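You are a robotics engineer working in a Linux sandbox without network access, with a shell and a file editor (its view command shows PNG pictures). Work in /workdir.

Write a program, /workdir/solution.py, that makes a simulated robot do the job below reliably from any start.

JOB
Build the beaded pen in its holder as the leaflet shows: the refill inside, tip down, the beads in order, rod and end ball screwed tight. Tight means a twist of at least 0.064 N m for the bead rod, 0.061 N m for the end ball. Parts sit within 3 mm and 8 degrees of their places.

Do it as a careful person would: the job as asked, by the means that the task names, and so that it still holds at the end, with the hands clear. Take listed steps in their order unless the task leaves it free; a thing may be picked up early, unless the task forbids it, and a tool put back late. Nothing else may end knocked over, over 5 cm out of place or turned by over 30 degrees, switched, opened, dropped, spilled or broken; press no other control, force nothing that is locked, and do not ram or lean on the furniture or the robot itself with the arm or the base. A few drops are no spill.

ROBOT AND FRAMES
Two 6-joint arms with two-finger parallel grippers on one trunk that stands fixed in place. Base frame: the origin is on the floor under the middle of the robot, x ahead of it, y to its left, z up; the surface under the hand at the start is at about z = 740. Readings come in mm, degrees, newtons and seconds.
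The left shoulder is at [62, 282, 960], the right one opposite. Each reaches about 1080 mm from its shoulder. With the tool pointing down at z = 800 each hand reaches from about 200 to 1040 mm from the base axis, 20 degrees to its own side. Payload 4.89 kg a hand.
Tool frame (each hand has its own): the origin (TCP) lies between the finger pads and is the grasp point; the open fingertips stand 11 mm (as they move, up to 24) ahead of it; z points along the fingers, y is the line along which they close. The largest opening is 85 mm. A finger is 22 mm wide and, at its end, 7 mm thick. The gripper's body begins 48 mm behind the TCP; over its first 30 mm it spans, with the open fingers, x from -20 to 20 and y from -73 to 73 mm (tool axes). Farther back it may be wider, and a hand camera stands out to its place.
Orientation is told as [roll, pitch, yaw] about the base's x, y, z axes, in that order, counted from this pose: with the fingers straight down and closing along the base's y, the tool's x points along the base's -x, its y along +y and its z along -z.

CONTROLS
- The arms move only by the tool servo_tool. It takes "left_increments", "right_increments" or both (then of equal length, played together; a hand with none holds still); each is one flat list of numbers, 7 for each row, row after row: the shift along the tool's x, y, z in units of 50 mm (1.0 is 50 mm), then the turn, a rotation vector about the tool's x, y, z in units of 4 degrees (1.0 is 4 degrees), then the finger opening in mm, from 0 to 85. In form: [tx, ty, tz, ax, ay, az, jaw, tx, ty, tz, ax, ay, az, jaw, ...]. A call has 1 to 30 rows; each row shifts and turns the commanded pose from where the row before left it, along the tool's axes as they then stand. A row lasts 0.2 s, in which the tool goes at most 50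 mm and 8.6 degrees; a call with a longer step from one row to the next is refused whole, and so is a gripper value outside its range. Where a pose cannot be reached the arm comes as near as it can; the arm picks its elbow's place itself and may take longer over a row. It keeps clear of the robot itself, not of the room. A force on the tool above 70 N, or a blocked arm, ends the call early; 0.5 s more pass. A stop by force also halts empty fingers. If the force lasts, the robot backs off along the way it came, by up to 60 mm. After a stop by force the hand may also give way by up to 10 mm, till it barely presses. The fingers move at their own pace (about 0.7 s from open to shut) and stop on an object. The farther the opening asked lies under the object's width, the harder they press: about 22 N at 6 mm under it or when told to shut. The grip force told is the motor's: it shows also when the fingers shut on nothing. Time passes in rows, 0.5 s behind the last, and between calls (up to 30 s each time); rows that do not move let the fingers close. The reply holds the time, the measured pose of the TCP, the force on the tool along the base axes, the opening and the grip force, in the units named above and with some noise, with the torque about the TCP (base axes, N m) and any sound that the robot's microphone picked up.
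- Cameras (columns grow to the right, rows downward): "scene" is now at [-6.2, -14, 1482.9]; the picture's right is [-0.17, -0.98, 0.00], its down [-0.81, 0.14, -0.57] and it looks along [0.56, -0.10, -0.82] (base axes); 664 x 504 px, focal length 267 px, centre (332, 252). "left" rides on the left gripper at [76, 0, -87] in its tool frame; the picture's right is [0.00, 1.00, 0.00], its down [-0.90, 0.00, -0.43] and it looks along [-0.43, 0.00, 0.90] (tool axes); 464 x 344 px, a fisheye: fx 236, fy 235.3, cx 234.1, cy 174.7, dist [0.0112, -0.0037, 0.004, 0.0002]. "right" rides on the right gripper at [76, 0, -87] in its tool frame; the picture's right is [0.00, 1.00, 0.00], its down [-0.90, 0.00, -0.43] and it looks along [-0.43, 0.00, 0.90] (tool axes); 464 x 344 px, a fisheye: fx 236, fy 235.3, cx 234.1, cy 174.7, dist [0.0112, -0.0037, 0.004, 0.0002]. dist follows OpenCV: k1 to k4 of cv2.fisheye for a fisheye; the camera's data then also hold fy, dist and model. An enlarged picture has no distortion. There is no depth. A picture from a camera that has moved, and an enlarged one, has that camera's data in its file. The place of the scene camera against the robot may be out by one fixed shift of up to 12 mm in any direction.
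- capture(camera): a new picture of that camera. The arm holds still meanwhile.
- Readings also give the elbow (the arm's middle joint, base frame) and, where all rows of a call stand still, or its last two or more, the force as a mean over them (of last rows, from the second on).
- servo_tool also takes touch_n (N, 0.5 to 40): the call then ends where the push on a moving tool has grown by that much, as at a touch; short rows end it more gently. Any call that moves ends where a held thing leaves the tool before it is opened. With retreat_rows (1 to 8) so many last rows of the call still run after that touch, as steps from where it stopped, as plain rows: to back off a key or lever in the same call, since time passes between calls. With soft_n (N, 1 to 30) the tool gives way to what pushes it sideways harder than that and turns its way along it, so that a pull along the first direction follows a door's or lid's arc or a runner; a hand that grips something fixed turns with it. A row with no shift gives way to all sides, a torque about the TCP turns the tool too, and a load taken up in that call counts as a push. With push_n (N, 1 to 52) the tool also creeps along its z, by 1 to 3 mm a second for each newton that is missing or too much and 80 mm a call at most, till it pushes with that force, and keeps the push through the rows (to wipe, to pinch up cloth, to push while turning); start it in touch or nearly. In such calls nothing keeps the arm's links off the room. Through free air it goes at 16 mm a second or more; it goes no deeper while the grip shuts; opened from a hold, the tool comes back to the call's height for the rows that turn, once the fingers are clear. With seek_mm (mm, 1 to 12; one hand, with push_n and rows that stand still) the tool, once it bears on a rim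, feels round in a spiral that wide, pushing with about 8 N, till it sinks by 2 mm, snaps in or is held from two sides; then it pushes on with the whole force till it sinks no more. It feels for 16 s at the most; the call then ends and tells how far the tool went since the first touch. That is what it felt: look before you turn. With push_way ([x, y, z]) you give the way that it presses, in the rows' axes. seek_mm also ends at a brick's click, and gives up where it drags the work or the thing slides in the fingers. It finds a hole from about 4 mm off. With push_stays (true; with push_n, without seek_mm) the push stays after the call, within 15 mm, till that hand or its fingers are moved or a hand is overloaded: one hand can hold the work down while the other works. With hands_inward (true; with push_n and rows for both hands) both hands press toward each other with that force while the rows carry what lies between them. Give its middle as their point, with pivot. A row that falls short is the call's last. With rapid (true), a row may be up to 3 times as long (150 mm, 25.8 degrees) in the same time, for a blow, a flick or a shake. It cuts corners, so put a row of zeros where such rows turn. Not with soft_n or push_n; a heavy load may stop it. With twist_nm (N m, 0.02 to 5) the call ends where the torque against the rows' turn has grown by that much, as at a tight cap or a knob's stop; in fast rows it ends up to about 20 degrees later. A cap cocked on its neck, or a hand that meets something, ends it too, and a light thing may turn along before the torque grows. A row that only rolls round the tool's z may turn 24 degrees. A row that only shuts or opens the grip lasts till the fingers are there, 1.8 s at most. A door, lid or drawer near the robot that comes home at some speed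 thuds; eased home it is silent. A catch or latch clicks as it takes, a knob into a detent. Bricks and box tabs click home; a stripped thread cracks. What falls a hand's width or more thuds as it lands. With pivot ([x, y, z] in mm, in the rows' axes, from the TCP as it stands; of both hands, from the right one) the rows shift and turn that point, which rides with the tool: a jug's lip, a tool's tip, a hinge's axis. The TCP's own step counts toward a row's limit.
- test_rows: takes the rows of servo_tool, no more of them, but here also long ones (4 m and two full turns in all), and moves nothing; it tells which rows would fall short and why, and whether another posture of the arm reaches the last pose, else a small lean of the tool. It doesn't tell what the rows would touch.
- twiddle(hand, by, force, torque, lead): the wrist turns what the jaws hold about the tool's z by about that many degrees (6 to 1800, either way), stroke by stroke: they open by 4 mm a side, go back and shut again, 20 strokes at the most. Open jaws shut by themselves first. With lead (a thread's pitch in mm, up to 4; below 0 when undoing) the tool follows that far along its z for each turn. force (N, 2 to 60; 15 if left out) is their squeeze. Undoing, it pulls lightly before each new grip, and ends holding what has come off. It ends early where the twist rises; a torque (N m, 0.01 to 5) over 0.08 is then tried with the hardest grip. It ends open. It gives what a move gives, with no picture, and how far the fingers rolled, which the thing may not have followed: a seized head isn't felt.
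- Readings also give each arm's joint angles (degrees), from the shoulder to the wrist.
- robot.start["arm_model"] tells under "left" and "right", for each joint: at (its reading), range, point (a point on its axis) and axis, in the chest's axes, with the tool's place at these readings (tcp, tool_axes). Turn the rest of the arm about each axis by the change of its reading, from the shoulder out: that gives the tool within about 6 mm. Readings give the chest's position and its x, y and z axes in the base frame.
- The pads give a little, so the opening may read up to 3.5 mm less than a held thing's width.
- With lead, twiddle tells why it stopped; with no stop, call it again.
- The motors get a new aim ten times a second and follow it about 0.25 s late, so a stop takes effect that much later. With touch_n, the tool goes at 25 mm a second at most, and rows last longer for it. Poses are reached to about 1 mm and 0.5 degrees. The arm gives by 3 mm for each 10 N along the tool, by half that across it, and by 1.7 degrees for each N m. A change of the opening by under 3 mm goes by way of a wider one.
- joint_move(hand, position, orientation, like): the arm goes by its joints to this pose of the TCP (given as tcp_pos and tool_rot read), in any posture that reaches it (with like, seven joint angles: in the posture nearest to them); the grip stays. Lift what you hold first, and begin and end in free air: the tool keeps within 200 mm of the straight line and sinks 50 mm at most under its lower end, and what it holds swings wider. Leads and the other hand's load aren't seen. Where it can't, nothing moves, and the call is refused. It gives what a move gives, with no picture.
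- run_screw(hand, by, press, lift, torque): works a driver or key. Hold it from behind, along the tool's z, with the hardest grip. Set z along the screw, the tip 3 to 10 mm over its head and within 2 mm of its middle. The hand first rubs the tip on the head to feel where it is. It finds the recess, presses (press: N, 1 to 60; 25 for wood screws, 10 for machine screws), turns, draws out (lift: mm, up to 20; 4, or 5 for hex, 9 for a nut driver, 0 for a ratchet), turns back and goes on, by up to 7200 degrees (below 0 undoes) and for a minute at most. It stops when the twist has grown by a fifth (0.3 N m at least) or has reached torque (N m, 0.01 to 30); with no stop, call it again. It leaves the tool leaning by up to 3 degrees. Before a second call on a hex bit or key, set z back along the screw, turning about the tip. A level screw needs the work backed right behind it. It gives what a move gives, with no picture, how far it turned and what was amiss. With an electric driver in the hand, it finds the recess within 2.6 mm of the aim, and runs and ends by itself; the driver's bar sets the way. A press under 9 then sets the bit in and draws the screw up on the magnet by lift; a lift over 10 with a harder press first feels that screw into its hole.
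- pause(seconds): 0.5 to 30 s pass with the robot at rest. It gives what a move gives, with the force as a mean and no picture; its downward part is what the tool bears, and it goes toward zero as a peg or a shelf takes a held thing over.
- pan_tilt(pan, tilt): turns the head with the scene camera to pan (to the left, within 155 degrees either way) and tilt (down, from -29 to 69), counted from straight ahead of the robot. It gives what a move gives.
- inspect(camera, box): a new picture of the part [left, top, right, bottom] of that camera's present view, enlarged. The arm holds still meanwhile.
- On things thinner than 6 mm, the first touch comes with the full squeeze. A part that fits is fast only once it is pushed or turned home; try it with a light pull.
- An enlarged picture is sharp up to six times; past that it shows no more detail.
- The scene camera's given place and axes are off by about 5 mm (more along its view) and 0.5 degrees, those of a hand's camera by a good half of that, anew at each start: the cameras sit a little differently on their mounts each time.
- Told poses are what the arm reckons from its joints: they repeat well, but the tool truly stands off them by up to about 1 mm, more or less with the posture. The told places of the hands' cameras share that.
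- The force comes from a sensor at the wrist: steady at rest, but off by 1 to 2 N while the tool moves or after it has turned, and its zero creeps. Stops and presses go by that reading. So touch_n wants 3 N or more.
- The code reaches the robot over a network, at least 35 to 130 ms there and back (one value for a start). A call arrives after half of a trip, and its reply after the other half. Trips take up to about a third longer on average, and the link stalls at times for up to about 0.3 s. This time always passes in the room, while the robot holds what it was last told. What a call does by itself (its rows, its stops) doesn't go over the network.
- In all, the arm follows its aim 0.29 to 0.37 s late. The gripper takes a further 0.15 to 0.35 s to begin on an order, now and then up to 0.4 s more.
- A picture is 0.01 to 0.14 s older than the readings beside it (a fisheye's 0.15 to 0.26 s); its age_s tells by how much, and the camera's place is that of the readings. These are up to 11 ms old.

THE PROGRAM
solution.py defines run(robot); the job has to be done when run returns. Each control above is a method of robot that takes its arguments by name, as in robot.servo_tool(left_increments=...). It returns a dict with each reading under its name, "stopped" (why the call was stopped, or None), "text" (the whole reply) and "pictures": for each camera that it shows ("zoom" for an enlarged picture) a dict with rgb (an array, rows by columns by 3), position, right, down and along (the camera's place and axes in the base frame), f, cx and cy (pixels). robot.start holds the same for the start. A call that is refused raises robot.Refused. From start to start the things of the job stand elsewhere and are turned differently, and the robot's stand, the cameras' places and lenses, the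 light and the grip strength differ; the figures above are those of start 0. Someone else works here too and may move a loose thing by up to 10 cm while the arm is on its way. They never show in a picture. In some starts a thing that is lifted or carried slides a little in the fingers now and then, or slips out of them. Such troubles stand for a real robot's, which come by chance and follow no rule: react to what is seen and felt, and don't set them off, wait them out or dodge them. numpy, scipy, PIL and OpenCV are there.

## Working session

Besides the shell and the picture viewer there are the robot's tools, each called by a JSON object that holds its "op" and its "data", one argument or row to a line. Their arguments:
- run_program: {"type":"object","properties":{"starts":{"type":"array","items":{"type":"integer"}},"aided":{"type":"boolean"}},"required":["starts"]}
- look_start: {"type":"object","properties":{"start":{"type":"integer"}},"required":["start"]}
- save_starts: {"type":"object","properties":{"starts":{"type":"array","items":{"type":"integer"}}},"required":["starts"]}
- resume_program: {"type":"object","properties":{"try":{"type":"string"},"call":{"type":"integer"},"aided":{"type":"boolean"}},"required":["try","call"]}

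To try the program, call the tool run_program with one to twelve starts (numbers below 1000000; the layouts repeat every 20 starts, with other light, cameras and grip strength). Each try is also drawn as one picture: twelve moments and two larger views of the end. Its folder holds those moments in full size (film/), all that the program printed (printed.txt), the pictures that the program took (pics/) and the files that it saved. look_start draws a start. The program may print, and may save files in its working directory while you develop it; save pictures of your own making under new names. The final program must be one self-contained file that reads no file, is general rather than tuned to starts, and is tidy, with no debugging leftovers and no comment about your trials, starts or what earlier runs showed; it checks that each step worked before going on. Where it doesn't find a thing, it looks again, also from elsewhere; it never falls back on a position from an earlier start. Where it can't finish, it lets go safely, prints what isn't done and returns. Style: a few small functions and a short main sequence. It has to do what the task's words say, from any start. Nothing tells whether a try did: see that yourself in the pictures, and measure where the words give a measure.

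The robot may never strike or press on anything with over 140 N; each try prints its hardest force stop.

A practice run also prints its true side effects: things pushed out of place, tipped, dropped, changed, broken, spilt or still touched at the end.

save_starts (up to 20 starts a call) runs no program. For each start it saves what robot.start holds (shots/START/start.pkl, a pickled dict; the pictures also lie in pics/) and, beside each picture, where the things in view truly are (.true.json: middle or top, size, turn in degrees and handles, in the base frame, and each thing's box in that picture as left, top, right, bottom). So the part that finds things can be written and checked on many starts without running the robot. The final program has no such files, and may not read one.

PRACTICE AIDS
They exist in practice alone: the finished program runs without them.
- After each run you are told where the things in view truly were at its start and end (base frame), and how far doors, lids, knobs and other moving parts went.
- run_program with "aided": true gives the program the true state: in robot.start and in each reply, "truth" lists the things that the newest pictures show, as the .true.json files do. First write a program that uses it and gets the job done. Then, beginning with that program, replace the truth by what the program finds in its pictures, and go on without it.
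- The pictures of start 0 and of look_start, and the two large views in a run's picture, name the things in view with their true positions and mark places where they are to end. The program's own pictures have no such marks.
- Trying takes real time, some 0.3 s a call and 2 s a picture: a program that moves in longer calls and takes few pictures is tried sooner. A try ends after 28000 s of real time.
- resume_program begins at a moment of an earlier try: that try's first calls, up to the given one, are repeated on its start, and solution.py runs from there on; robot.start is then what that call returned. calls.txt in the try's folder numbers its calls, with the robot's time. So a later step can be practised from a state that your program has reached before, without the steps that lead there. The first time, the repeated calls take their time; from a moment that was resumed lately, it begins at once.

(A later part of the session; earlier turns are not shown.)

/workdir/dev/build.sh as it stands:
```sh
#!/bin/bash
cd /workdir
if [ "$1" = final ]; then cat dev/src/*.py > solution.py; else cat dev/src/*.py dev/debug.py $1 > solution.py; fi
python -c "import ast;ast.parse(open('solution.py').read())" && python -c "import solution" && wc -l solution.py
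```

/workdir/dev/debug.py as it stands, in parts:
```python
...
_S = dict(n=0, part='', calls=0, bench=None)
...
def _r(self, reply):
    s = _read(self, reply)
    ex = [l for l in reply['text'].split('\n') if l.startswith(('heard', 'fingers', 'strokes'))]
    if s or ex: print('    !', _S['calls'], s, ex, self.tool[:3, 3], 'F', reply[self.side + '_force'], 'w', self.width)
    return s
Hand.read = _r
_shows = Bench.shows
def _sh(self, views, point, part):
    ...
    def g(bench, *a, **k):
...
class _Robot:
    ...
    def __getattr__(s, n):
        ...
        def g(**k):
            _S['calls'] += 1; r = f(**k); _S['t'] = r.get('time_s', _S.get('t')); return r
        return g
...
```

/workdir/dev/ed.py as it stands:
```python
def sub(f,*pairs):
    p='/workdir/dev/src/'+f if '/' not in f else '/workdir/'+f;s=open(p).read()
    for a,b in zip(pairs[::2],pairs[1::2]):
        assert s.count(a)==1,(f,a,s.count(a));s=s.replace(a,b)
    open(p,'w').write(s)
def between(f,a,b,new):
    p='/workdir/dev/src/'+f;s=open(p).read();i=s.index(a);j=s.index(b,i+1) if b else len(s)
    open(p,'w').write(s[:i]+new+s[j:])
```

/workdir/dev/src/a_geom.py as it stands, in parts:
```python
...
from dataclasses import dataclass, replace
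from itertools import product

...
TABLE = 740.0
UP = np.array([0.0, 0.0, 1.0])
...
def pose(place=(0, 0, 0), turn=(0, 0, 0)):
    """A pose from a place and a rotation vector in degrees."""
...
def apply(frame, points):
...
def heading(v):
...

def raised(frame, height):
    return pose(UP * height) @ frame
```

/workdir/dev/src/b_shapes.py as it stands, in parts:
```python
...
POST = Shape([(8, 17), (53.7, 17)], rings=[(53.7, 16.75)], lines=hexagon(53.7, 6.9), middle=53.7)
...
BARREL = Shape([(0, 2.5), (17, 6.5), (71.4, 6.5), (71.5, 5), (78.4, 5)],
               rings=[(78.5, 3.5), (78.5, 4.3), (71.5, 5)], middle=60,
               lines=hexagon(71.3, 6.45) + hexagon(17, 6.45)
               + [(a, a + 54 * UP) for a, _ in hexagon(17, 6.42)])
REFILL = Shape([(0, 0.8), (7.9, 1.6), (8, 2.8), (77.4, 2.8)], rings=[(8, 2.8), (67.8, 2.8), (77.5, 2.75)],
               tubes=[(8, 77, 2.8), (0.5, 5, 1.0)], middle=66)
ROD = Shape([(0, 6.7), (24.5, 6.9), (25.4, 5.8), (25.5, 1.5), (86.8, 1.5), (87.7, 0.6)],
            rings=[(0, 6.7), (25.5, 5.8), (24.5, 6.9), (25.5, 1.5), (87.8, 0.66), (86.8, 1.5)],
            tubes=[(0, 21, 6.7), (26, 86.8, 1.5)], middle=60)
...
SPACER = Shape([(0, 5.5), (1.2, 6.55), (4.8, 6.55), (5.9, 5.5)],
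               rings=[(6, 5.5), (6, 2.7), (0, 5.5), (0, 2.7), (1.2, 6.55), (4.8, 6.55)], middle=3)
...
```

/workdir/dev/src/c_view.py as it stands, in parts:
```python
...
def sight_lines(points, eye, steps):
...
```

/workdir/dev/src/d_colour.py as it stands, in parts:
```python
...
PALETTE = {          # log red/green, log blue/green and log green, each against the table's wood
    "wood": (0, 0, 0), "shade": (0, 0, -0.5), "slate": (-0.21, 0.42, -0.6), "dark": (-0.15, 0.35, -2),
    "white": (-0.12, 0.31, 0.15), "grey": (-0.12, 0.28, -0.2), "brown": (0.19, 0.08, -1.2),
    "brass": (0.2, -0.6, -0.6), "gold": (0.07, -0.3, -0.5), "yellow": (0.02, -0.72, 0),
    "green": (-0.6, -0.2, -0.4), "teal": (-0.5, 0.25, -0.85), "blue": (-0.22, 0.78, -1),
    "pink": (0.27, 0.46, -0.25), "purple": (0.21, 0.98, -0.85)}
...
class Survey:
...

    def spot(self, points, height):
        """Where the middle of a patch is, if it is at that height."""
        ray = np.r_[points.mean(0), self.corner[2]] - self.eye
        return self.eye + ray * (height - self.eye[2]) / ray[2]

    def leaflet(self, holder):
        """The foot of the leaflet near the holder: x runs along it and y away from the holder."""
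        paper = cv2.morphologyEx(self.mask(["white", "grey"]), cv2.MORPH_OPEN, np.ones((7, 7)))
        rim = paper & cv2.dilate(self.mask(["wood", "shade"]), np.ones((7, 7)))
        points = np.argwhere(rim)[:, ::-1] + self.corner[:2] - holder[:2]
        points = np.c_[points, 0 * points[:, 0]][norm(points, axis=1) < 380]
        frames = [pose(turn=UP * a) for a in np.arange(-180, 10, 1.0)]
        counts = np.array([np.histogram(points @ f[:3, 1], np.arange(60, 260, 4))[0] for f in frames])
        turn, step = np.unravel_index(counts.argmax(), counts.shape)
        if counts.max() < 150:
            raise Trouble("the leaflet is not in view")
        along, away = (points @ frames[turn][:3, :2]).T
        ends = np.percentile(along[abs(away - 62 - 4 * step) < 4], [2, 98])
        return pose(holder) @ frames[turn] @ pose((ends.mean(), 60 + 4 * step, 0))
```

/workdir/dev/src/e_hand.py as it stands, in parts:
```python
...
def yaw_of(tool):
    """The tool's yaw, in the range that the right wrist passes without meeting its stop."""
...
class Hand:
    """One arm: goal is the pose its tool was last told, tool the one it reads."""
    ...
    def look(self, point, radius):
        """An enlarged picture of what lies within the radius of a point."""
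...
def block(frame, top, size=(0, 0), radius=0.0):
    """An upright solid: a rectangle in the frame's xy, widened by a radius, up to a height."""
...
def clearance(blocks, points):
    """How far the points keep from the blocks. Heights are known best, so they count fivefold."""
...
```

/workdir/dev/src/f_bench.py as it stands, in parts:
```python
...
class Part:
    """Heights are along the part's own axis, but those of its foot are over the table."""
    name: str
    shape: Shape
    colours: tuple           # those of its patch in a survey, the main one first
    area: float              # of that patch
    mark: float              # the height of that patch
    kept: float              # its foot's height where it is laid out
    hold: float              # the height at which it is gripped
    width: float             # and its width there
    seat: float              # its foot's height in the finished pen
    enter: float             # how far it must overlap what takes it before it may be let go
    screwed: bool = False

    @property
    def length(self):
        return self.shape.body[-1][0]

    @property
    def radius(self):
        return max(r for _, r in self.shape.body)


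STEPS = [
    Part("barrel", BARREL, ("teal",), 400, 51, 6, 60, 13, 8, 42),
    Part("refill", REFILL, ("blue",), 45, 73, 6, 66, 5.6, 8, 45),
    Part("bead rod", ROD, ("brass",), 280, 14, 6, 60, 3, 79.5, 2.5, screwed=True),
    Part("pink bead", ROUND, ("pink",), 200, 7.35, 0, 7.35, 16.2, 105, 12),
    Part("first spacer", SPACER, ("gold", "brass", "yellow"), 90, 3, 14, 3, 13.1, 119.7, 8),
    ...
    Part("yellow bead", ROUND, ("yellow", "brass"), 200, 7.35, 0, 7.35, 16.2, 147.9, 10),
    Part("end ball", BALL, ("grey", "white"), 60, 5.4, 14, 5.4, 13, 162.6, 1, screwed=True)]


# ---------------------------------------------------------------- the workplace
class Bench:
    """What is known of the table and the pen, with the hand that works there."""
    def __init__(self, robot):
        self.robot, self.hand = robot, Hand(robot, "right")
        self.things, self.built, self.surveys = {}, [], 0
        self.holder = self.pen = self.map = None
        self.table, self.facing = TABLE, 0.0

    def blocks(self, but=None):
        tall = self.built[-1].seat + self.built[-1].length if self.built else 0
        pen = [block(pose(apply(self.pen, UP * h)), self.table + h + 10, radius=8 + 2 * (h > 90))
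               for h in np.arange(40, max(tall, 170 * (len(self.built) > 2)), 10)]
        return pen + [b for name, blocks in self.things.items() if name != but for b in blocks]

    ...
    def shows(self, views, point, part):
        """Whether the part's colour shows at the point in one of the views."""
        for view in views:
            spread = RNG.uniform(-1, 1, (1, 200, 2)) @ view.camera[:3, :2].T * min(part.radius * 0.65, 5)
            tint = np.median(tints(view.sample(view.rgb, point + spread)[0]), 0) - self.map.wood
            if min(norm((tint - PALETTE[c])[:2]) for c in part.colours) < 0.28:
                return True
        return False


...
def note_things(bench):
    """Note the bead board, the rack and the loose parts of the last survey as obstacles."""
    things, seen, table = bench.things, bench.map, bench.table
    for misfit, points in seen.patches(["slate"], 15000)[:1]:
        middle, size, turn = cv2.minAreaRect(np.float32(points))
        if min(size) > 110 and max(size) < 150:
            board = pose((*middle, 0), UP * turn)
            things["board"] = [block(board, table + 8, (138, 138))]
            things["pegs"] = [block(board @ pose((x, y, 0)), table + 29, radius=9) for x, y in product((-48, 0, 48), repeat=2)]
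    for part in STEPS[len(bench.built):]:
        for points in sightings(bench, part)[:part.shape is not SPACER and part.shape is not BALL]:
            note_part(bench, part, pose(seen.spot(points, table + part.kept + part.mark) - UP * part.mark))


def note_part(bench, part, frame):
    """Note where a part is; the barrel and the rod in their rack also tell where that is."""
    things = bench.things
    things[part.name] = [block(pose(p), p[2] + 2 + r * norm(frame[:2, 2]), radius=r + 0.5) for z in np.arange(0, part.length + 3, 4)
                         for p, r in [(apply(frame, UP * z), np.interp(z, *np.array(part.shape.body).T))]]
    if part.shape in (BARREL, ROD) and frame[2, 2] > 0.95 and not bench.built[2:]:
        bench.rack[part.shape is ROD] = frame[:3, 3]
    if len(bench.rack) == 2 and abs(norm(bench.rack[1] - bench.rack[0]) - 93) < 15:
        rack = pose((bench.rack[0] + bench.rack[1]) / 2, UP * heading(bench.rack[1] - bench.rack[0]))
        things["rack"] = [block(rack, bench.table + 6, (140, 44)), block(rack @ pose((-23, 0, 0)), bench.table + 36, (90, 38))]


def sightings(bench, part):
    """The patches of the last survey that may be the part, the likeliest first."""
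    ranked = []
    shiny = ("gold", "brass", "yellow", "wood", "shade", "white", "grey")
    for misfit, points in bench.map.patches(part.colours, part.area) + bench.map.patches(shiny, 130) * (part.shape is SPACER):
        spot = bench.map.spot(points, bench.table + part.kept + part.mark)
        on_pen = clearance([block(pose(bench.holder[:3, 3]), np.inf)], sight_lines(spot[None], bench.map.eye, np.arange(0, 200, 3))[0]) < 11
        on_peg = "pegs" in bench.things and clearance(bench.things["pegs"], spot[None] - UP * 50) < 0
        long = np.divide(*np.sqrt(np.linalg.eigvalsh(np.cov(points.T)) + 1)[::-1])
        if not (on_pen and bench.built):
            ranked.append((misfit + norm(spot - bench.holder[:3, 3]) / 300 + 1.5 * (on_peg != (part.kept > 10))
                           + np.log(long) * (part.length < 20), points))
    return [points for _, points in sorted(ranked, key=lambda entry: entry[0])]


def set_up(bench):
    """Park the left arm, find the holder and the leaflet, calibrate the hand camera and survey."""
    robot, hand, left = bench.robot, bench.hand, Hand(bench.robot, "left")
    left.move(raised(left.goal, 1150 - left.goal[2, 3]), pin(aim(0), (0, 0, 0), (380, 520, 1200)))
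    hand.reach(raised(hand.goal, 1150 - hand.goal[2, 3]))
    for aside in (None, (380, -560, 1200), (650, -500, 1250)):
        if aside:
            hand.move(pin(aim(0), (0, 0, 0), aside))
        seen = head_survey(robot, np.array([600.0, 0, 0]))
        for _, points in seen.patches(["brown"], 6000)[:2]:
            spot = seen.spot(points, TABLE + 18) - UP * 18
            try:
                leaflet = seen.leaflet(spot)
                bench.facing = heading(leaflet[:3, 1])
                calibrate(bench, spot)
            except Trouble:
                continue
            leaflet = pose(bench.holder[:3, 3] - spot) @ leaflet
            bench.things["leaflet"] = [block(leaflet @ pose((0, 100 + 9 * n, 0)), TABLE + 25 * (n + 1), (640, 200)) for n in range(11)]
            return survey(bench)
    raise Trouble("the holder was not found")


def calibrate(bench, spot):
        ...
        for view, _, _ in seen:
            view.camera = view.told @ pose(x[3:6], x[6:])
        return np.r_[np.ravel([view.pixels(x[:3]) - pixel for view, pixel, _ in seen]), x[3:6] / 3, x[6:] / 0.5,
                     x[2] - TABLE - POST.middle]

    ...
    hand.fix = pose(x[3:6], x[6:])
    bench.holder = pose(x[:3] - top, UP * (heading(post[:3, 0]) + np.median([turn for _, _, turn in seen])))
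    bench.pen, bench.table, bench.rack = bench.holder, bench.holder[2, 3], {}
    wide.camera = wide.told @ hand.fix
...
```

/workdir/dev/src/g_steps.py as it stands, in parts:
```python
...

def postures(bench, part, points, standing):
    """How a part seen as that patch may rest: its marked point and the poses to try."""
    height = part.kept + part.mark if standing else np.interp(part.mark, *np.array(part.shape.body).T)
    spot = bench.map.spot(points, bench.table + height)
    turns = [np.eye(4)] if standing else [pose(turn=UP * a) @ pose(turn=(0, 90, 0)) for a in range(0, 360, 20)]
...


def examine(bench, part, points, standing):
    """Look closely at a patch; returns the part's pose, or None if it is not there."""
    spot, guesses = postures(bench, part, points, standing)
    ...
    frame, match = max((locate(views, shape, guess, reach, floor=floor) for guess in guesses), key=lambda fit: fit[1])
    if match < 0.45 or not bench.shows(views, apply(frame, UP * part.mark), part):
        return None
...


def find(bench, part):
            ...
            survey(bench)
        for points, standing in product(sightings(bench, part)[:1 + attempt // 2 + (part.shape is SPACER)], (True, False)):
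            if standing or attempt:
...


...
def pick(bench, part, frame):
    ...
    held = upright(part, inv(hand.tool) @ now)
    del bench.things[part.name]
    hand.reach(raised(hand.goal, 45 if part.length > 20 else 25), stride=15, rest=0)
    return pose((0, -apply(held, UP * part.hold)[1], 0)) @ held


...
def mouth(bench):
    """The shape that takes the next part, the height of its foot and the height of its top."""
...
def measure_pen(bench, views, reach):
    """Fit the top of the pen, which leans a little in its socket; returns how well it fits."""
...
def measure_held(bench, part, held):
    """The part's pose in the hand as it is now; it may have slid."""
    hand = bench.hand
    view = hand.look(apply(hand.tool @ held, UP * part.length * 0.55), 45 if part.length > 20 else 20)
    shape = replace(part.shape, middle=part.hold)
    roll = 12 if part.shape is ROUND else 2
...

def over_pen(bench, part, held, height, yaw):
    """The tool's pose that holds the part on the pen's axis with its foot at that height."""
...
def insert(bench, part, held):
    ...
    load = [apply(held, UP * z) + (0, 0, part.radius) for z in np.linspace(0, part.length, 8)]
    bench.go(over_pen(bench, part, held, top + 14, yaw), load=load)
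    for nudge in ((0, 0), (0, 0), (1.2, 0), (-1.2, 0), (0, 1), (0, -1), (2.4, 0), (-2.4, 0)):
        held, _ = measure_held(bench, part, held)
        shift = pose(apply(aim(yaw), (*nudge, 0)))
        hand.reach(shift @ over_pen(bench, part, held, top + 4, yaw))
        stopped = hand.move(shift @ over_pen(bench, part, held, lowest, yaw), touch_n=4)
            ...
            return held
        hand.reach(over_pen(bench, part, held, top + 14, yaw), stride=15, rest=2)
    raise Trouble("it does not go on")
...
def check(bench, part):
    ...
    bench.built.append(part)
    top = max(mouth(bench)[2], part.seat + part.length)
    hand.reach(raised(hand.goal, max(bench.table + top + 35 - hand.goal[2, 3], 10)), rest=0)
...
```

View /workdir/pics/m2.png

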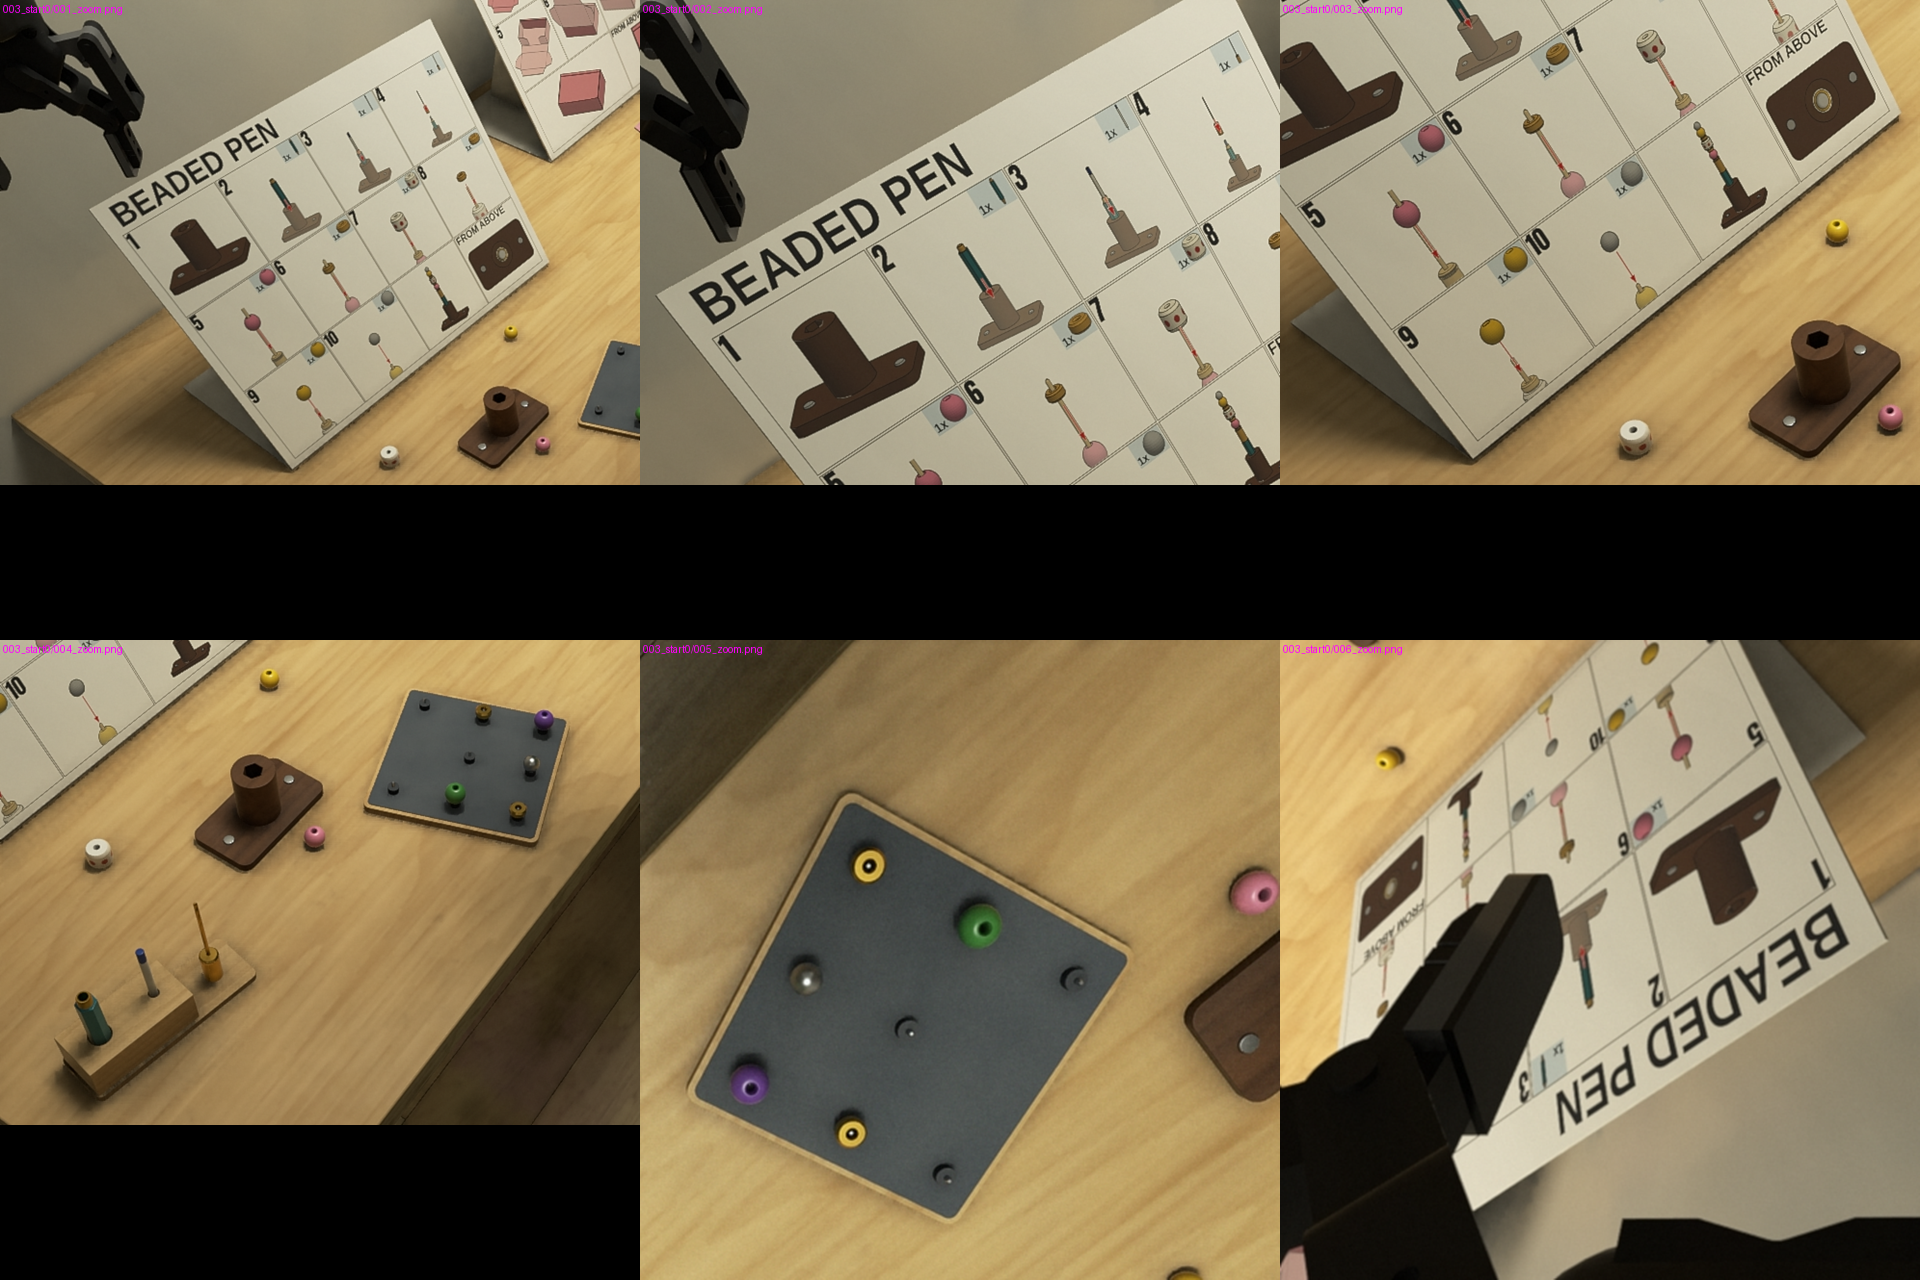

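```bash
cd /workdir
python - <<'E'
from dev.ed import *
sub('a_geom.py','from itertools import product','from itertools import combinations, product',
'''def raised(frame, height):''','''def at_height(ray, z):
    start, way = ray
    return start + way * (z - start[2]) / way[2]


def raised(frame, height):''')
between('d_colour.py','    def spot(','    def leaflet(','''    def ray(self, points):
        """The line of sight through the middle of a patch."""
        return self.eye, np.r_[points.mean(0), self.corner[2]] - self.eye

    def erase(self, point):
        """Forget what was seen at a point."""
        x, y = (at_height((self.eye, point - self.eye), self.corner[2]) - self.corner)[:2].astype(int)
        self.labels[max(y - 12, 0):y + 12, max(x - 12, 0):x + 12] = list(PALETTE).index("dark")

''')
sub('f_bench.py','45, 73, 6, 66, 5.6, 8, 45','35, 74, 6, 66, 5.6, 21, 45','("brass",), 280, 14','("brass", "gold"), 220, 18','("grey", "white"), 60,','("grey", "white"), 35,',
'self.things, self.built, self.surveys = {}, [], 0','self.things, self.slots, self.built, self.surveys = {}, {}, [], 0',
'self.holder = self.pen = self.map = None','self.holder = self.pen = self.map = self.rack = None',
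'bench.pen, bench.table, bench.rack = bench.holder, bench.holder[2, 3], {}','bench.pen, bench.table = bench.holder, bench.holder[2, 3]',
'spot = seen.spot(points, TABLE + 18) - UP * 18','spot = at_height(seen.ray(points), TABLE + 18) - UP * 18',
'''screwed=True)]
''','''screwed=True)]
SLOTS = {BARREL: -46.0, REFILL: 0.0, ROD: 47.0}          # their places along the rack
''',
'''        tall = self.built[-1].seat + self.built[-1].length if self.built else 0
        pen = [block(pose(apply(self.pen, UP * h)), self.table + h + 10, radius=8 + 2 * (h > 90))
               for h in np.arange(40, max(tall, 170 * (len(self.built) > 2)), 10)]
''','''        pen = [block(pose(apply(self.pen, UP * self.tall)), self.table + self.tall, radius=11)] * bool(self.built)
''','''    def blocks(self, but=None):''','''    @property
    def tall(self):
        """The height of the pen as far as it is built."""
        return max([POST.middle] + [part.seat + part.length for part in self.built])

    def blocks(self, but=None):''')
between('f_bench.py','    for part in STEPS[len(bench.built):]:\n        for points','def set_up(','''    for part in STEPS[len(bench.built):]:
        for ray in sightings(bench, part)[:part.kept < 10]:
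            note_part(bench, part, pose(at_height(ray, table + part.kept + part.mark) - UP * part.mark))


def note_part(bench, part, frame):
    """Note where a part is; two parts that stand in the rack also tell where that is."""
    heights = np.arange(0, part.length + 3, 4)
    bench.things[part.name] = [block(pose(p), p[2] + 2 + r * norm(frame[:2, 2]), radius=r + 0.5) for p, r in zip(
        apply(frame, heights[:, None] * UP), np.interp(heights, *np.array(part.shape.body).T))]
    if part.shape in SLOTS and frame[2, 2] > 0.95:
        bench.slots[SLOTS[part.shape]] = frame[:3, 3]
    for (a, p), (b, q) in combinations(sorted(bench.slots.items()), 2):
        if abs(norm(q - p) - (b - a)) < 8:
            bench.rack = pose(p, UP * heading(q - p)) @ pose((-a, 0, 0))
            bench.things["rack"] = [block(bench.rack, bench.table + 6, (140, 44)),
                                    block(bench.rack @ pose((-23, 0, 0)), bench.table + 36, (90, 38))]
            break


def sightings(bench, part):
    """Lines of sight to what may be the part in the last survey, the likeliest first."""
    seen, ranked = bench.map, []
    patches = seen.patches(part.colours, part.area)
    if part.shape is SPACER:          # its flat top may mirror the lamp
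        patches += seen.patches(("gold", "brass", "yellow", "wood", "shade", "white", "grey"), 120)
    for misfit, points in patches:
        spot = at_height(seen.ray(points), bench.table + part.kept + part.mark)
        sight = sight_lines(spot[None], seen.eye, np.arange(-30, 250, 3))[0]
        on_pen = bench.built and clearance([block(bench.holder, bench.table + bench.tall)], sight[sight[:, 2] > bench.table + 50]) < 10
        on_peg = "pegs" in bench.things and clearance(bench.things["pegs"], spot[None] - UP * 50) < 0
        slender = np.divide(*np.sqrt(np.linalg.eigvalsh(np.cov(points.T)) + 1)[::-1])
        cost = misfit + (norm(spot - bench.holder[:3, 3]) / 250) ** 2 + 1.5 * (on_peg != (part.kept > 10))
        if cost < 6 and not on_pen and clearance(bench.things["leaflet"], spot[None]) > 0:
            ranked.append((cost + np.log(slender) * (part.length < 20), seen.ray(points)))
    if part.shape in SLOTS and bench.rack is not None:
        ranked.append((2.0, (apply(bench.rack, (SLOTS[part.shape], 0, 0)), UP)))
    return [ray for _, ray in sorted(ranked, key=lambda entry: entry[0])]


''')
sub('g_steps.py','def postures(bench, part, points, standing)','def postures(bench, part, ray, standing)','bench.map.spot(points, bench.table + height)','at_height(ray, bench.table + height)',
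'def examine(bench, part, points, standing)','def examine(bench, part, ray, standing)','postures(bench, part, points, standing)\n    long','postures(bench, part, ray, standing)\n    long',
'for points, standing in product','for ray, standing in product','examine(bench, part, points, standing)\n                if','examine(bench, part, ray, standing)\n                if',
'''    del bench.things[part.name]
''','''    del bench.things[part.name]
    bench.map.erase(apply(frame, UP * part.mark))
''',
'over_pen(bench, part, held, top + 14, yaw), load=load','over_pen(bench, part, held, bench.tall + 17, yaw), load=load',
'''        held, _ = measure_held(bench, part, held)
''','''        held, view = measure_held(bench, part, held)
        if bench.built:
            measure_pen(bench, [view], (1.5, 1.5, 0, 0, 0, 0))
''',
'over_pen(bench, part, held, top + 4, yaw))','over_pen(bench, part, held, bench.tall + 4, yaw))',
'over_pen(bench, part, held, top + 14, yaw), stride','over_pen(bench, part, held, bench.tall + 17, yaw), stride',
'''    view = hand.look(apply(hand.tool @ held, UP * part.length * 0.55), 45 if part.length > 20 else 20)
''','''    view = hand.look(apply(hand.tool @ held, UP * (part.length / 2 - 6)), 45 if part.length > 20 else 22)
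''','top = max(mouth(bench)[2], part.seat + part.length)','top = bench.tall')
E
dev/build.sh
```

```text
999 solution.py
```

{"op": "run_program", "data": {
  "starts": [0]
}}

```text
start 0: the program ran to its end; ended at 499 s after 249 calls; force stops 0; side effects: none; picture: runs/014_start0/film.png
truly, at the start (base frame, mm): pen barrel middle [405.0, 130.0, 785.0], turned -55.0 degrees; ink refill middle [432.0, 93.0, 785.0], turned -55.0 degrees; pink bead middle [567.0, -33.0, 747.0], turned 28.0 degrees; gold spacer middle [557.0, -190.0, 757.0], turned -26.0 degrees; dotted bead middle [579.0, 131.0, 748.0], turned 146.0 degrees; gold spacer middle [664.0, -185.0, 757.0], turned -26.0 degrees; yellow bead middle [742.0, -17.0, 747.0], turned -17.0 degrees; bead rod middle [458.0, 54.0, 790.0], turned -55.0 degrees; end ball middle [600.0, -210.0, 760.0], turned -26.0 degrees; purple bead middle [642.0, -230.0, 761.0], turned -26.0 degrees; green bead middle [579.0, -145.0, 761.0], turned -26.0 degrees; beaded pen leaflet middle [794.0, 142.0, 873.0], turned -48.0 degrees; bead board middle [621.0, -165.0, 749.0], turned -26.0 degrees; green tape middle [823.0, -372.0, 749.0], turned -155.0 degrees; pen parts rack middle [431.0, 93.0, 758.0], turned -55.0 degrees; eraser middle [876.0, -319.0, 748.0], turned -37.0 degrees
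truly, at the end (base frame, mm): pen barrel middle [600.0, 6.0, 787.0], turned -47.0 degrees; ink refill middle [601.0, 6.0, 800.0], turned -56.0 degrees; pink bead middle [601.0, 6.0, 853.0], turned 31.0 degrees; gold spacer middle [601.0, 6.0, 863.0], turned -31.0 degrees; dotted bead middle [601.0, 6.0, 874.0], turned 150.0 degrees; gold spacer middle [601.0, 6.0, 885.0], turned -35.0 degrees; yellow bead middle [742.0, -17.0, 747.0], turned -17.0 degrees; bead rod middle [601.0, 6.0, 864.0], turned -14.0 degrees; end ball middle [600.0, -210.0, 760.0], turned -26.0 degrees; notepad middle [929.0, -266.0, 748.0], turned -49.0 degrees; club box left back ear middle [995.0, -329.0, 741.0], turned to 0.0 degrees (shut 90.0, open 0.0); eraser middle [876.0, -319.0, 748.0], turned -37.0 degrees; club box left side middle [939.0, -384.0, 741.0], turned to 0.0 degrees (shut 90.0, open 0.0); club box left lid wing middle [1057.0, -282.0, 741.0], turned to 0.0 degrees (shut 90.0, open 0.0); green tape middle [823.0, -372.0, 749.0], turned -155.0 degrees; club box back wall middle [1076.0, -409.0, 741.0], turned to -0.0 degrees (shut 90.0, open 0.0)
truly, parts that move: club box left front ear turns from 90 (shut) to 0 (open) degrees: -0 at the start, -0 to -0 on the way, -0 at the end; club box left side turns from 90 (shut) to 0 (open) degrees: 0 at the start, 0 to 0 on the way, 0 at the end; club box left back ear turns from 90 (shut) to 0 (open) degrees: 0 at the start, 0 to 0 on the way, 0 at the end; club box left lid wing turns from 90 (shut) to 0 (open) degrees: 0 at the start, 0 to 0 on the way, 0 at the end; club box back wall turns from 90 (shut) to 0 (open) degrees: -0 at the start, -0 to -0 on the way, -0 at the end
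 -0.21] [-0.3 -0.   0. ]
    tint second spacer True [ 0.12 -0.56] [ 0.11 -0.5 ]
[186] pick second spacer
    fit71 pick m=0.91 at [ 663.52 -185.44  757.4 ] tilt 0.3 d [0.02 0.14 0.  ] [-0.  0. -0.]
    tool [ 663.96 -185.3   799.67] yaw 43 tilt 0 w 12.9 held [ 0.27  0.   16.77] [-0.  0. -1.] foot [  14.12 -201.43   38.75]
[191] insert second spacer
    fit72 measure_held m=0.87 at [599.07   5.19 930.28] tilt 0.6 d [ 0.56 -0.46 -0.92] [ 0.6  0.4 -0.4]
    fit73 measure_pen m=0.73 at [600.34   5.98 908.57] tilt 0.2 d [0.51 0.08 0.  ] [-0. -0.  0.]
    fit74 measure_pen m=0.72 at [600.35   5.97 908.57] tilt 0.1 d [ 0.01 -0.01  0.  ] [ 0. -0.  0.]
    tool [600.55   6.36 906.34] yaw 42 tilt 1 w 12.9 held [ 0.83 -0.46 15.85] [-0.01  0.01 -1.  ] foot [ -0.2   -0.13 146.11]
[197] check second spacer
    fit75 measure_pen m=0.59 at [601.34   5.14 908.84] tilt 0.1 d [ 1.   -0.83  0.27] [-0.  0.  0.]
    fit76 measure_pen m=0.59 at [601.35   5.13 908.85] tilt 0.6 d [ 0.01 -0.02  0.02] [ 0. -0.  0.]
    fit77 check m=0.81 at [601.17   5.55 885.95] tilt 0.6 d [-0.01  0.25 -0.6 ] [-0. -0. -0.]
    tint second spacer True [ 0.17 -0.66] [ 0.16 -0.61]
    pen [601.35   5.13 908.85] z0 1.06
[203] add yellow bead
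    fit78 examine m=0.99 at [742.4  -17.49 747.37] tilt 0.0 d [ 1.   -3.2  -0.59] [0. 0. 0.]
    tint yellow bead False [ 0.05 -1.23] [ 0.05 -1.1 ]
[208] survey yellow bead
    survey 79 wood [ 0.15 -0.43  4.99]
    fit80 examine m=0.93 at [742.46 -17.26 747.81] tilt 0.0 d [-1.47 -1.27 -0.14] [0. 0. 0.]
    tint yellow bead False [-0.01 -1.17] [ 0.04 -1.06]
    fit81 examine m=0.96 at [742.45 -17.14 747.25] tilt 0.0 d [-1.3  -0.96 -1.46] [0. 0. 0.]
    tint yellow bead False [ 0.01 -1.16] [ 0.04 -1.06]
[223] survey yellow bead
    survey 82 wood [ 0.12 -0.41  5.26]
    fit83 examine m=0.97 at [742.46 -17.16 747.3 ] tilt 0.0 d [-0.17 -0.72 -0.65] [0. 0. 0.]
    tint yellow bead False [ 0.05 -1.19] [ 0.07 -1.08]
    fit84 examine m=0.94 at [742.25 -17.31 747.41] tilt 0.0 d [-0.07 -0.83 -1.29] [0. 0. 0.]
    tint yellow bead False [ 0.04 -1.22] [ 0.08 -1.09]
    fit85 examine m=0.26 at [ 916.9  -258.22  751.26] tilt 0.0 d [ 0.91 -6.77  3.3 ] [0. 0. 0.]
    fit86 examine m=0.24 at [ 916.81 -258.19  751.22] tilt 0.0 d [ 1.41 -7.07  2.52] [0. 0. 0.]
[248] survey yellow bead
  TROUBLE in survey: the arm did not reach its goal
  TROUBLE in add: the arm did not reach its goal
Not done: yellow bead, end ball - the arm did not reach its goal
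END built 7 calls 249 time 499.2
```

```bash
cd /workdir; sed -n '/add bead rod/,/add second/p' runs/014_start0/printed.txt | cut -c1-230 | sed 's/the force on the tool changed by as much as was asked; the commanded pose now lies on the row.s line, as far along as the tool got/TOUCH/'; grep tint runs/014_start0/printed.txt | head -5; grep -B1 -A6 twiddle runs/014_start0/calls.txt | head -20
```

```text
[71] add bead rod
    fit33 examine m=0.78 at [457.53  53.96 765.03] tilt 0.2 d [0.78 1.14 0.42] [ 0.1 -0.2 -0. ]
    tint bead rod True [ 0.18 -0.65] [ 0.2  -0.76]
[77] pick bead rod
    fit34 pick m=0.76 at [457.37  53.9  807.03] tilt 0.2 d [-0.05  0.02  0.  ] [-0.  0.  0.]
    tool [457.35  54.03 868.5 ] yaw 38 tilt 0 w 2.6 held [ 0.4   0.   17.07] [-0.  0. -1.] foot [-126.65   81.74   50.71]
[82] insert bead rod
    fit35 measure_held m=0.68 at [600.05   5.31 916.15] tilt 0.7 d [ 0.29 -0.42 -0.15] [-0.1 -0.2  0.1]
    fit36 measure_pen m=0.74 at [600.04   6.32 827.59] tilt 0.3 d [0.02 0.32 0.  ] [-0.  0.  0.]
    fit37 measure_pen m=0.74 at [600.05   6.36 827.59] tilt 0.3 d [0.   0.04 0.  ] [ 0.  0. -0.]
    ! 87 stopped in row 2 (right hand): TOUCH [] [599.82   7.22 901.27] F [0.5, 0.3, -0.1] w 2.6
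    tool [599.82   7.22 901.27] yaw 82 tilt 0 w 2.6 held [ 0.69 -0.42 16.92] [ 0.  0. -1.] foot [ 0.53  0.01 83.16]
[87] screw bead rod
    ! 91 None ['fingers rolled: 950.0', 'strokes: 6'] [598.92   6.62 865.37] F [-0.5, -2.8, 1.6] w 22.1
    ! 92 the twist at the wrist rose to the torque asked for ['fingers rolled: 13.0', 'strokes: 2'] [599.32   6.42 865.57] F [3.7, 5.4, -4.0] w 22.1
[92] check bead rod
    fit38 measure_pen m=0.71 at [600.18   6.09 908.6 ] tilt 0.3 d [ 0.46 -0.5   0.21] [ 0. -0.  0.]
    fit39 measure_pen m=0.71 at [600.2    6.06 908.62] tilt 0.1 d [ 0.02 -0.03  0.02] [-0. -0. -0.]
    fit40 check m=0.80 at [600.23   6.1  880.97] tilt 0.1 d [0.01 0.01 0.06] [ 0. -0.  0.]
    tint bead rod True [ 0.17 -0.67] [ 0.19 -0.79]
    pen [600.2    6.06 908.62] z0 0.81
[99] add pink bead
    fit41 examine m=0.91 at [567.24 -32.75 747.48] tilt 0.0 d [-1.32 -1.19 -0.47] [0. 0. 0.]
    tint pink bead True [0.37 0.5 ] [0.34 0.39]
    bore [ 0.   -0.02  1.  ] 1.05
    fit42 examine m=0.89 at [567.24 -32.73 747.45] tilt 1.2 d [ 0.    0.02 -0.03] [-0.2 -0.5 -0. ]
[103] pick pink bead
    fit43 pick m=0.92 at [567.03 -33.   747.45] tilt 1.2 d [-0.21 -0.27  0.  ] [-0.  0.  0.]
    tool [563.4  -36.34 793.27] yaw 44 tilt 12 w 15.5 held [-0.11  0.   21.51] [-0.19 -0.01 -0.98] foot [-42.2  -29.71  23.55]
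[108] insert pink bead
    fit44 measure_held m=0.90 at [599.86   6.69 932.63] tilt 1.8 d [ 0.33 -0.34 -0.58] [ 0.9 -1.  -0.2]
    fit45 measure_pen m=0.66 at [599.96   6.01 908.62] tilt 0.1 d [-0.24 -0.06  0.  ] [0. 0. 0.]
    fit46 measure_pen m=0.66 at [599.96   6.01 908.62] tilt 0.2 d [-0.    0.01  0.  ] [-0.  0. -0.]
    tool [596.96   3.61 879.1 ] yaw 42 tilt 10 w 15.5 held [ 0.23 -0.34 20.93] [-0.17  0.01 -0.98] foot [ -0.55  -0.17 109.68]
[114] check pink bead
    fit47 measure_pen m=0.69 at [600.41   6.1  908.46] tilt 0.2 d [ 0.45  0.09 -0.16] [ 0. -0. -0.]
    fit48 measure_pen m=0.69 at [600.42   6.1  908.46] tilt 0.1 d [ 0.01 -0.    0.01] [-0. -0.  0.]
    fit49 check m=0.89 at [600.8    6.26 853.39] tilt 0.2 d [ 0.44  0.12 -0.22] [ 0.  -0.3  0. ]
    tint pink bead True [0.33 0.5 ] [0.38 0.38]
    pen [600.42   6.1  908.46] z0 0.66
[120] add first spacer
    fit50 examine m=0.46 at [ 599.65 -210.43  759.56] tilt 2.3 d [-1.45  1.39  1.95] [ 1.9  1.2 -0. ]
    tint first spacer False [-0.11  0.23] [-0.11  0.25]
    fit51 examine m=0.91 at [ 557.21 -189.84  757.3 ] tilt 0.6 d [-1.54 -0.51 -0.31] [ 0.3  0.5 -0. ]
    tint first spacer True [ 0.14 -0.57] [ 0.13 -0.55]
[128] pick first spacer
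    fit52 pick m=0.90 at [ 557.14 -190.07  757.3 ] tilt 0.6 d [-0.07 -0.24  0.  ] [-0.  0. -0.]
    tool [ 557.07 -189.84  800.3 ] yaw 45 tilt 0 w 12.9 held [ 0.33  0.   18.2 ] [-0.   -0.01 -1.  ] foot [ -90.69 -179.37   37.94]
[133] insert first spacer
    fit53 measure_held m=0.86 at [599.38   5.78 928.99] tilt 1.1 d [ 0.65 -0.4  -0.75] [0.9 0.5 0.6]
    fit54 measure_pen m=0.75 at [600.52   6.01 908.46] tilt 0.1 d [ 0.09 -0.09  0.  ] [-0. -0. -0.]
    fit55 measure_pen m=0.75 at [600.52   6.   908.46] tilt 0.1 d [ 0.01 -0.01  0.  ] [ 0.  0. -0.]
    tool [600.9    6.67 885.14] yaw 42 tilt 1 w 12.9 held [ 0.98 -0.4  17.45] [-0.01  0.01 -1.  ] foot [ -0.06  -0.01 123.41]
[139] check first spacer
    fit56 measure_pen m=0.70 at [600.35   6.01 908.72] tilt 0.1 d [-0.17  0.02  0.25] [0. 0. 0.]
    fit57 measure_pen m=0.70 at [600.34   6.01 908.72] tilt 0.1 d [-0.01  0.    0.  ] [-0.  0. -0.]
    fit58 check m=0.88 at [600.47   6.09 863.9 ] tilt 0.1 d [ 0.15  0.02 -0.32] [-0.1  0.1 -0. ]
    tint first spacer True [ 0.16 -0.63] [ 0.18 -0.73]
    pen [600.34   6.01 908.72] z0 0.92
[145] add dotted bead
    fit59 examine m=0.91 at [578.66 130.64 751.48] tilt 0.5 d [-2.05 -2.18 -0.13] [ 0.1 -0.5  0. ]
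    tint dotted bead True [-0.11  0.32] [-0.11  0.32]
[149] pick dotted bead
    fit60 pick m=0.93 at [579.03 130.74 748.58] tilt 0.5 d [0.35 0.1  0.  ] [ 0. -0.  0.]
    tool [579.23 130.51 792.8 ] yaw 45 tilt 0 w 18.5 held [ 0.05 -0.   19.22] [ 0.01  0.01 -1.  ] foot [ 10.33 125.61  23.78]
[154] insert dotted bead
    fit61 measure_held m=0.76 at [601.36   5.99 934.02] tilt 0.1 d [ 0.04 -0.33 -0.17] [-0.3  0.1 -0. ]
    fit62 measure_pen m=0.72 at [600.48   6.16 908.72] tilt 0.1 d [0.14 0.14 0.  ] [-0.  0. -0.]
    fit63 measure_pen m=0.73 at [600.47   6.15 908.72] tilt 0.1 d [-0.01 -0.    0.  ] [-0.  0.  0.]
    tool [599.95   6.84 898.67] yaw 42 tilt 0 w 18.5 held [ 0.09 -0.33 19.05] [ 0.  0. -1.] foot [ -0.39   0.43 130.  ]
[160] check dotted bead
    fit64 measure_pen m=0.65 at [599.86   5.93 908.59] tilt 0.1 d [-0.62 -0.22 -0.13] [ 0. -0. -0.]
    fit65 measure_pen m=0.63 at [599.82   5.9  908.57] tilt 0.2 d [-0.03 -0.03 -0.03] [ 0.  0. -0.]
    fit66 check m=0.86 at [599.97   6.07 874.65] tilt 0.4 d [ 0.04  0.1  -0.52] [-0.2 -0.2 -0. ]
    tint dotted bead True [-0.11  0.32] [-0.1  0.3]
    pen [599.82   5.9  908.57] z0 0.76
[167] add second spacer
    tint barrel True [-0.54  0.21] [-0.79  0.18]
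    tint barrel True [-0.6  0.2] [-0.59  0.16]
    tint refill True [-0.23  0.75] [-0.21  0.64]
    tint refill True [-0.26  0.81] [-0.14  0.62]
    tint bead rod True [ 0.18 -0.65] [ 0.2  -0.76]
90 147.6 s servo_tool
91 210.3 s twiddle
92 231.8 s twiddle
93 232.9 s servo_tool
94 233.8 s servo_tool
95 235.6 s servo_tool
96 235.6 s inspect
97 236.6 s servo_tool
98 240.3 s servo_tool
```

```bash
cd /workdir
python - <<'E'
from dev.ed import *
sub('f_bench.py','60, 3, 79.5, 2.5','60, 3, 80.2, 2.5','16.2, 105, 12','16.2, 105.4, 12','119.7','120.2','125.7','126.1','141.9','142.1','147.9','148.1','162.6','162.9',
'if min(norm((tint - PALETTE[c])[:2]) for','if min(norm((tint.clip(-0.8) - PALETTE[c])[:2]) for')
sub('g_steps.py','if match < 0.45 or','if match < 0.52 or')
sub('dev/debug.py',"if s or ex: print('    !', _S['calls'], s,","if s or ex: print('    !', _S['calls'], 'TOUCH' if s and 'changed by as much' in s else s,",
"_shows = Bench.shows","""_reach = Hand.reach
def _rc(self, *g, **k):
    try: return _reach(self, *g, **k)
    except Trouble as t:
        print('    REACH', t, 'goal', g[-1][:3, 3] if g else None, 'yaw %.0f' % yaw_of(g[-1]) if g else None, 'tool', self.tool[:3, 3], 'yaw %.0f' % yaw_of(self.tool), _S['last'].get('right_joint angles')); raise
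Hand.reach = _rc
_shows = Bench.shows""","r = f(**k); _S['t']","r = f(**k); _S['last'] = r; _S['t']")
E
dev/build.sh
```

```text
1005 solution.py
```

{"op": "run_program", "data": {
  "starts": [0]
}}

```text
start 0: the program ran to its end; ended at 142 s after 87 calls; force stops 0; side effects: pen rod is still touched; picture: runs/015_start0/film.png
truly, at the start (base frame, mm): pen barrel middle [405.0, 130.0, 785.0], turned -55.0 degrees; ink refill middle [432.0, 93.0, 785.0], turned -55.0 degrees; pink bead middle [567.0, -33.0, 747.0], turned 28.0 degrees; gold spacer middle [557.0, -190.0, 757.0], turned -26.0 degrees; dotted bead middle [579.0, 131.0, 748.0], turned 146.0 degrees; gold spacer middle [664.0, -185.0, 757.0], turned -26.0 degrees; yellow bead middle [742.0, -17.0, 747.0], turned -17.0 degrees; bead rod middle [458.0, 54.0, 790.0], turned -55.0 degrees; end ball middle [600.0, -210.0, 760.0], turned -26.0 degrees; purple bead middle [642.0, -230.0, 761.0], turned -26.0 degrees; green bead middle [579.0, -145.0, 761.0], turned -26.0 degrees; beaded pen leaflet middle [794.0, 142.0, 873.0], turned -48.0 degrees; bead board middle [621.0, -165.0, 749.0], turned -26.0 degrees; green tape middle [823.0, -372.0, 749.0], turned -155.0 degrees; pen parts rack middle [431.0, 93.0, 758.0], turned -55.0 degrees; eraser middle [876.0, -319.0, 748.0], turned -37.0 degrees
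truly, at the end (base frame, mm): pen barrel middle [600.0, 6.0, 787.0], turned -44.0 degrees; ink refill middle [600.0, 6.0, 800.0], turned -64.0 degrees; pink bead middle [567.0, -33.0, 747.0], turned 28.0 degrees; gold spacer middle [557.0, -190.0, 757.0], turned -26.0 degrees; dotted bead middle [579.0, 131.0, 748.0], turned 146.0 degrees; gold spacer middle [664.0, -185.0, 757.0], turned -26.0 degrees; yellow bead middle [742.0, -17.0, 747.0], turned -17.0 degrees; bead rod middle [600.0, 6.0, 867.0], turned -138.0 degrees; end ball middle [600.0, -210.0, 760.0], turned -26.0 degrees; green bead middle [579.0, -145.0, 761.0], turned -26.0 degrees; bead board middle [621.0, -165.0, 749.0], turned -26.0 degrees; beaded pen leaflet middle [794.0, 142.0, 873.0], turned -48.0 degrees; pen parts rack middle [431.0, 92.0, 758.0], turned -55.0 degrees; purple bead middle [642.0, -230.0, 761.0], turned -26.0 degrees
 d [-0.01 -0.02  0.  ] [-0.  0.  0.]
    tool [597.71   6.1  854.33] yaw 42 tilt 3 w 5.6 held [-0.54 -0.45 18.21] [-0.04 -0.01 -1.  ] foot [-0.49  0.48 29.44]
[64] check refill
    fit30 measure_pen m=0.84 at [599.89   6.07 827.06] tilt 0.4 d [ 0.16  0.11 -0.07] [ 0. -0. -0.]
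    fit31 measure_pen m=0.83 at [599.9    6.08 827.05] tilt 0.2 d [ 0.02  0.01 -0.01] [ 0.  0. -0.]
    fit32 check m=0.93 at [599.24   5.33 827.34] tilt 0.4 d [-0.67 -0.76 -0.31] [ 0.4  0.1 -0. ]
    tint refill True [-0.27  0.8 ] [-0.13  0.63]
    pen [599.9    6.08 827.05] z0 -0.09
[70] add bead rod
    fit33 examine m=0.70 at [457.64  53.13 764.26] tilt 0.2 d [ 0.21 -0.57 -0.48] [ 0.2 -0.1 -0. ]
    tint bead rod True [ 0.18 -0.66] [ 0.18 -0.89]
[76] pick bead rod
    fit34 pick m=0.77 at [458.28  53.4  806.26] tilt 0.2 d [0.71 0.4  0.  ] [ 0. -0. -0.]
    tool [457.33  53.46 868.73] yaw 40 tilt 0 w 2.6 held [-0.94 -0.   17.36] [ 0.01 -0.   -1.  ] foot [-124.6    83.22   51.27]
[81] insert bead rod
    fit35 measure_held m=0.69 at [600.19   6.82 916.47] tilt 1.2 d [ 0.06 -0.01 -0.47] [0.3 1.2 0.2]
    fit36 measure_pen m=0.78 at [599.9    6.13 827.05] tilt 0.2 d [0.   0.05 0.  ] [0. 0. 0.]
    fit37 measure_pen m=0.78 at [599.91   6.14 827.05] tilt 0.2 d [0.   0.01 0.  ] [ 0. -0.  0.]
    ! 86 TOUCH [] [599.53   5.39 900.77] F [-0.2, 0.4, 1.0] w 2.6
    tool [599.53   5.39 900.77] yaw 82 tilt 1 w 2.6 held [-0.87 -0.01 16.9 ] [-0.01  0.   -1.  ] foot [ 0.08  0.41 83.24]
[86] screw bead rod
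    ! 87 TOUCH [] [599.43   6.89 900.17] F [-4.8, -7.6, 5.1] w 2.6
    REACH stopped in row 23 (right hand): the force on the tool changed by as much as was asked; the commanded pose now lies on the row's line, as far along as the tool got goal [599.34   7.08 900.26] yaw -72 tool [599.43   6.89 900.17] yaw -63 [27.5, 32.1, 0.0, 84.9, 117.1, 91.0, 90.6]
  TROUBLE in screw: stopped in row 23 (right hand): the force on the tool changed by as much as was asked; the commanded pose now lies on the row's line, as far along as the tool got
  TROUBLE in add: stopped in row 23 (right hand): the force on the tool changed by as much as was asked; the commanded pose now lies on the row's line, as far along as the tool got
Not done: bead rod, pink bead, first spacer, dotted bead, second spacer, yellow bead, end ball - stopped in row 23 (right hand): the force on the tool changed by as much as was asked; the commanded pose now lies on the row's line, as far along as the tool got
END built 2 calls 87 time 141.8
```

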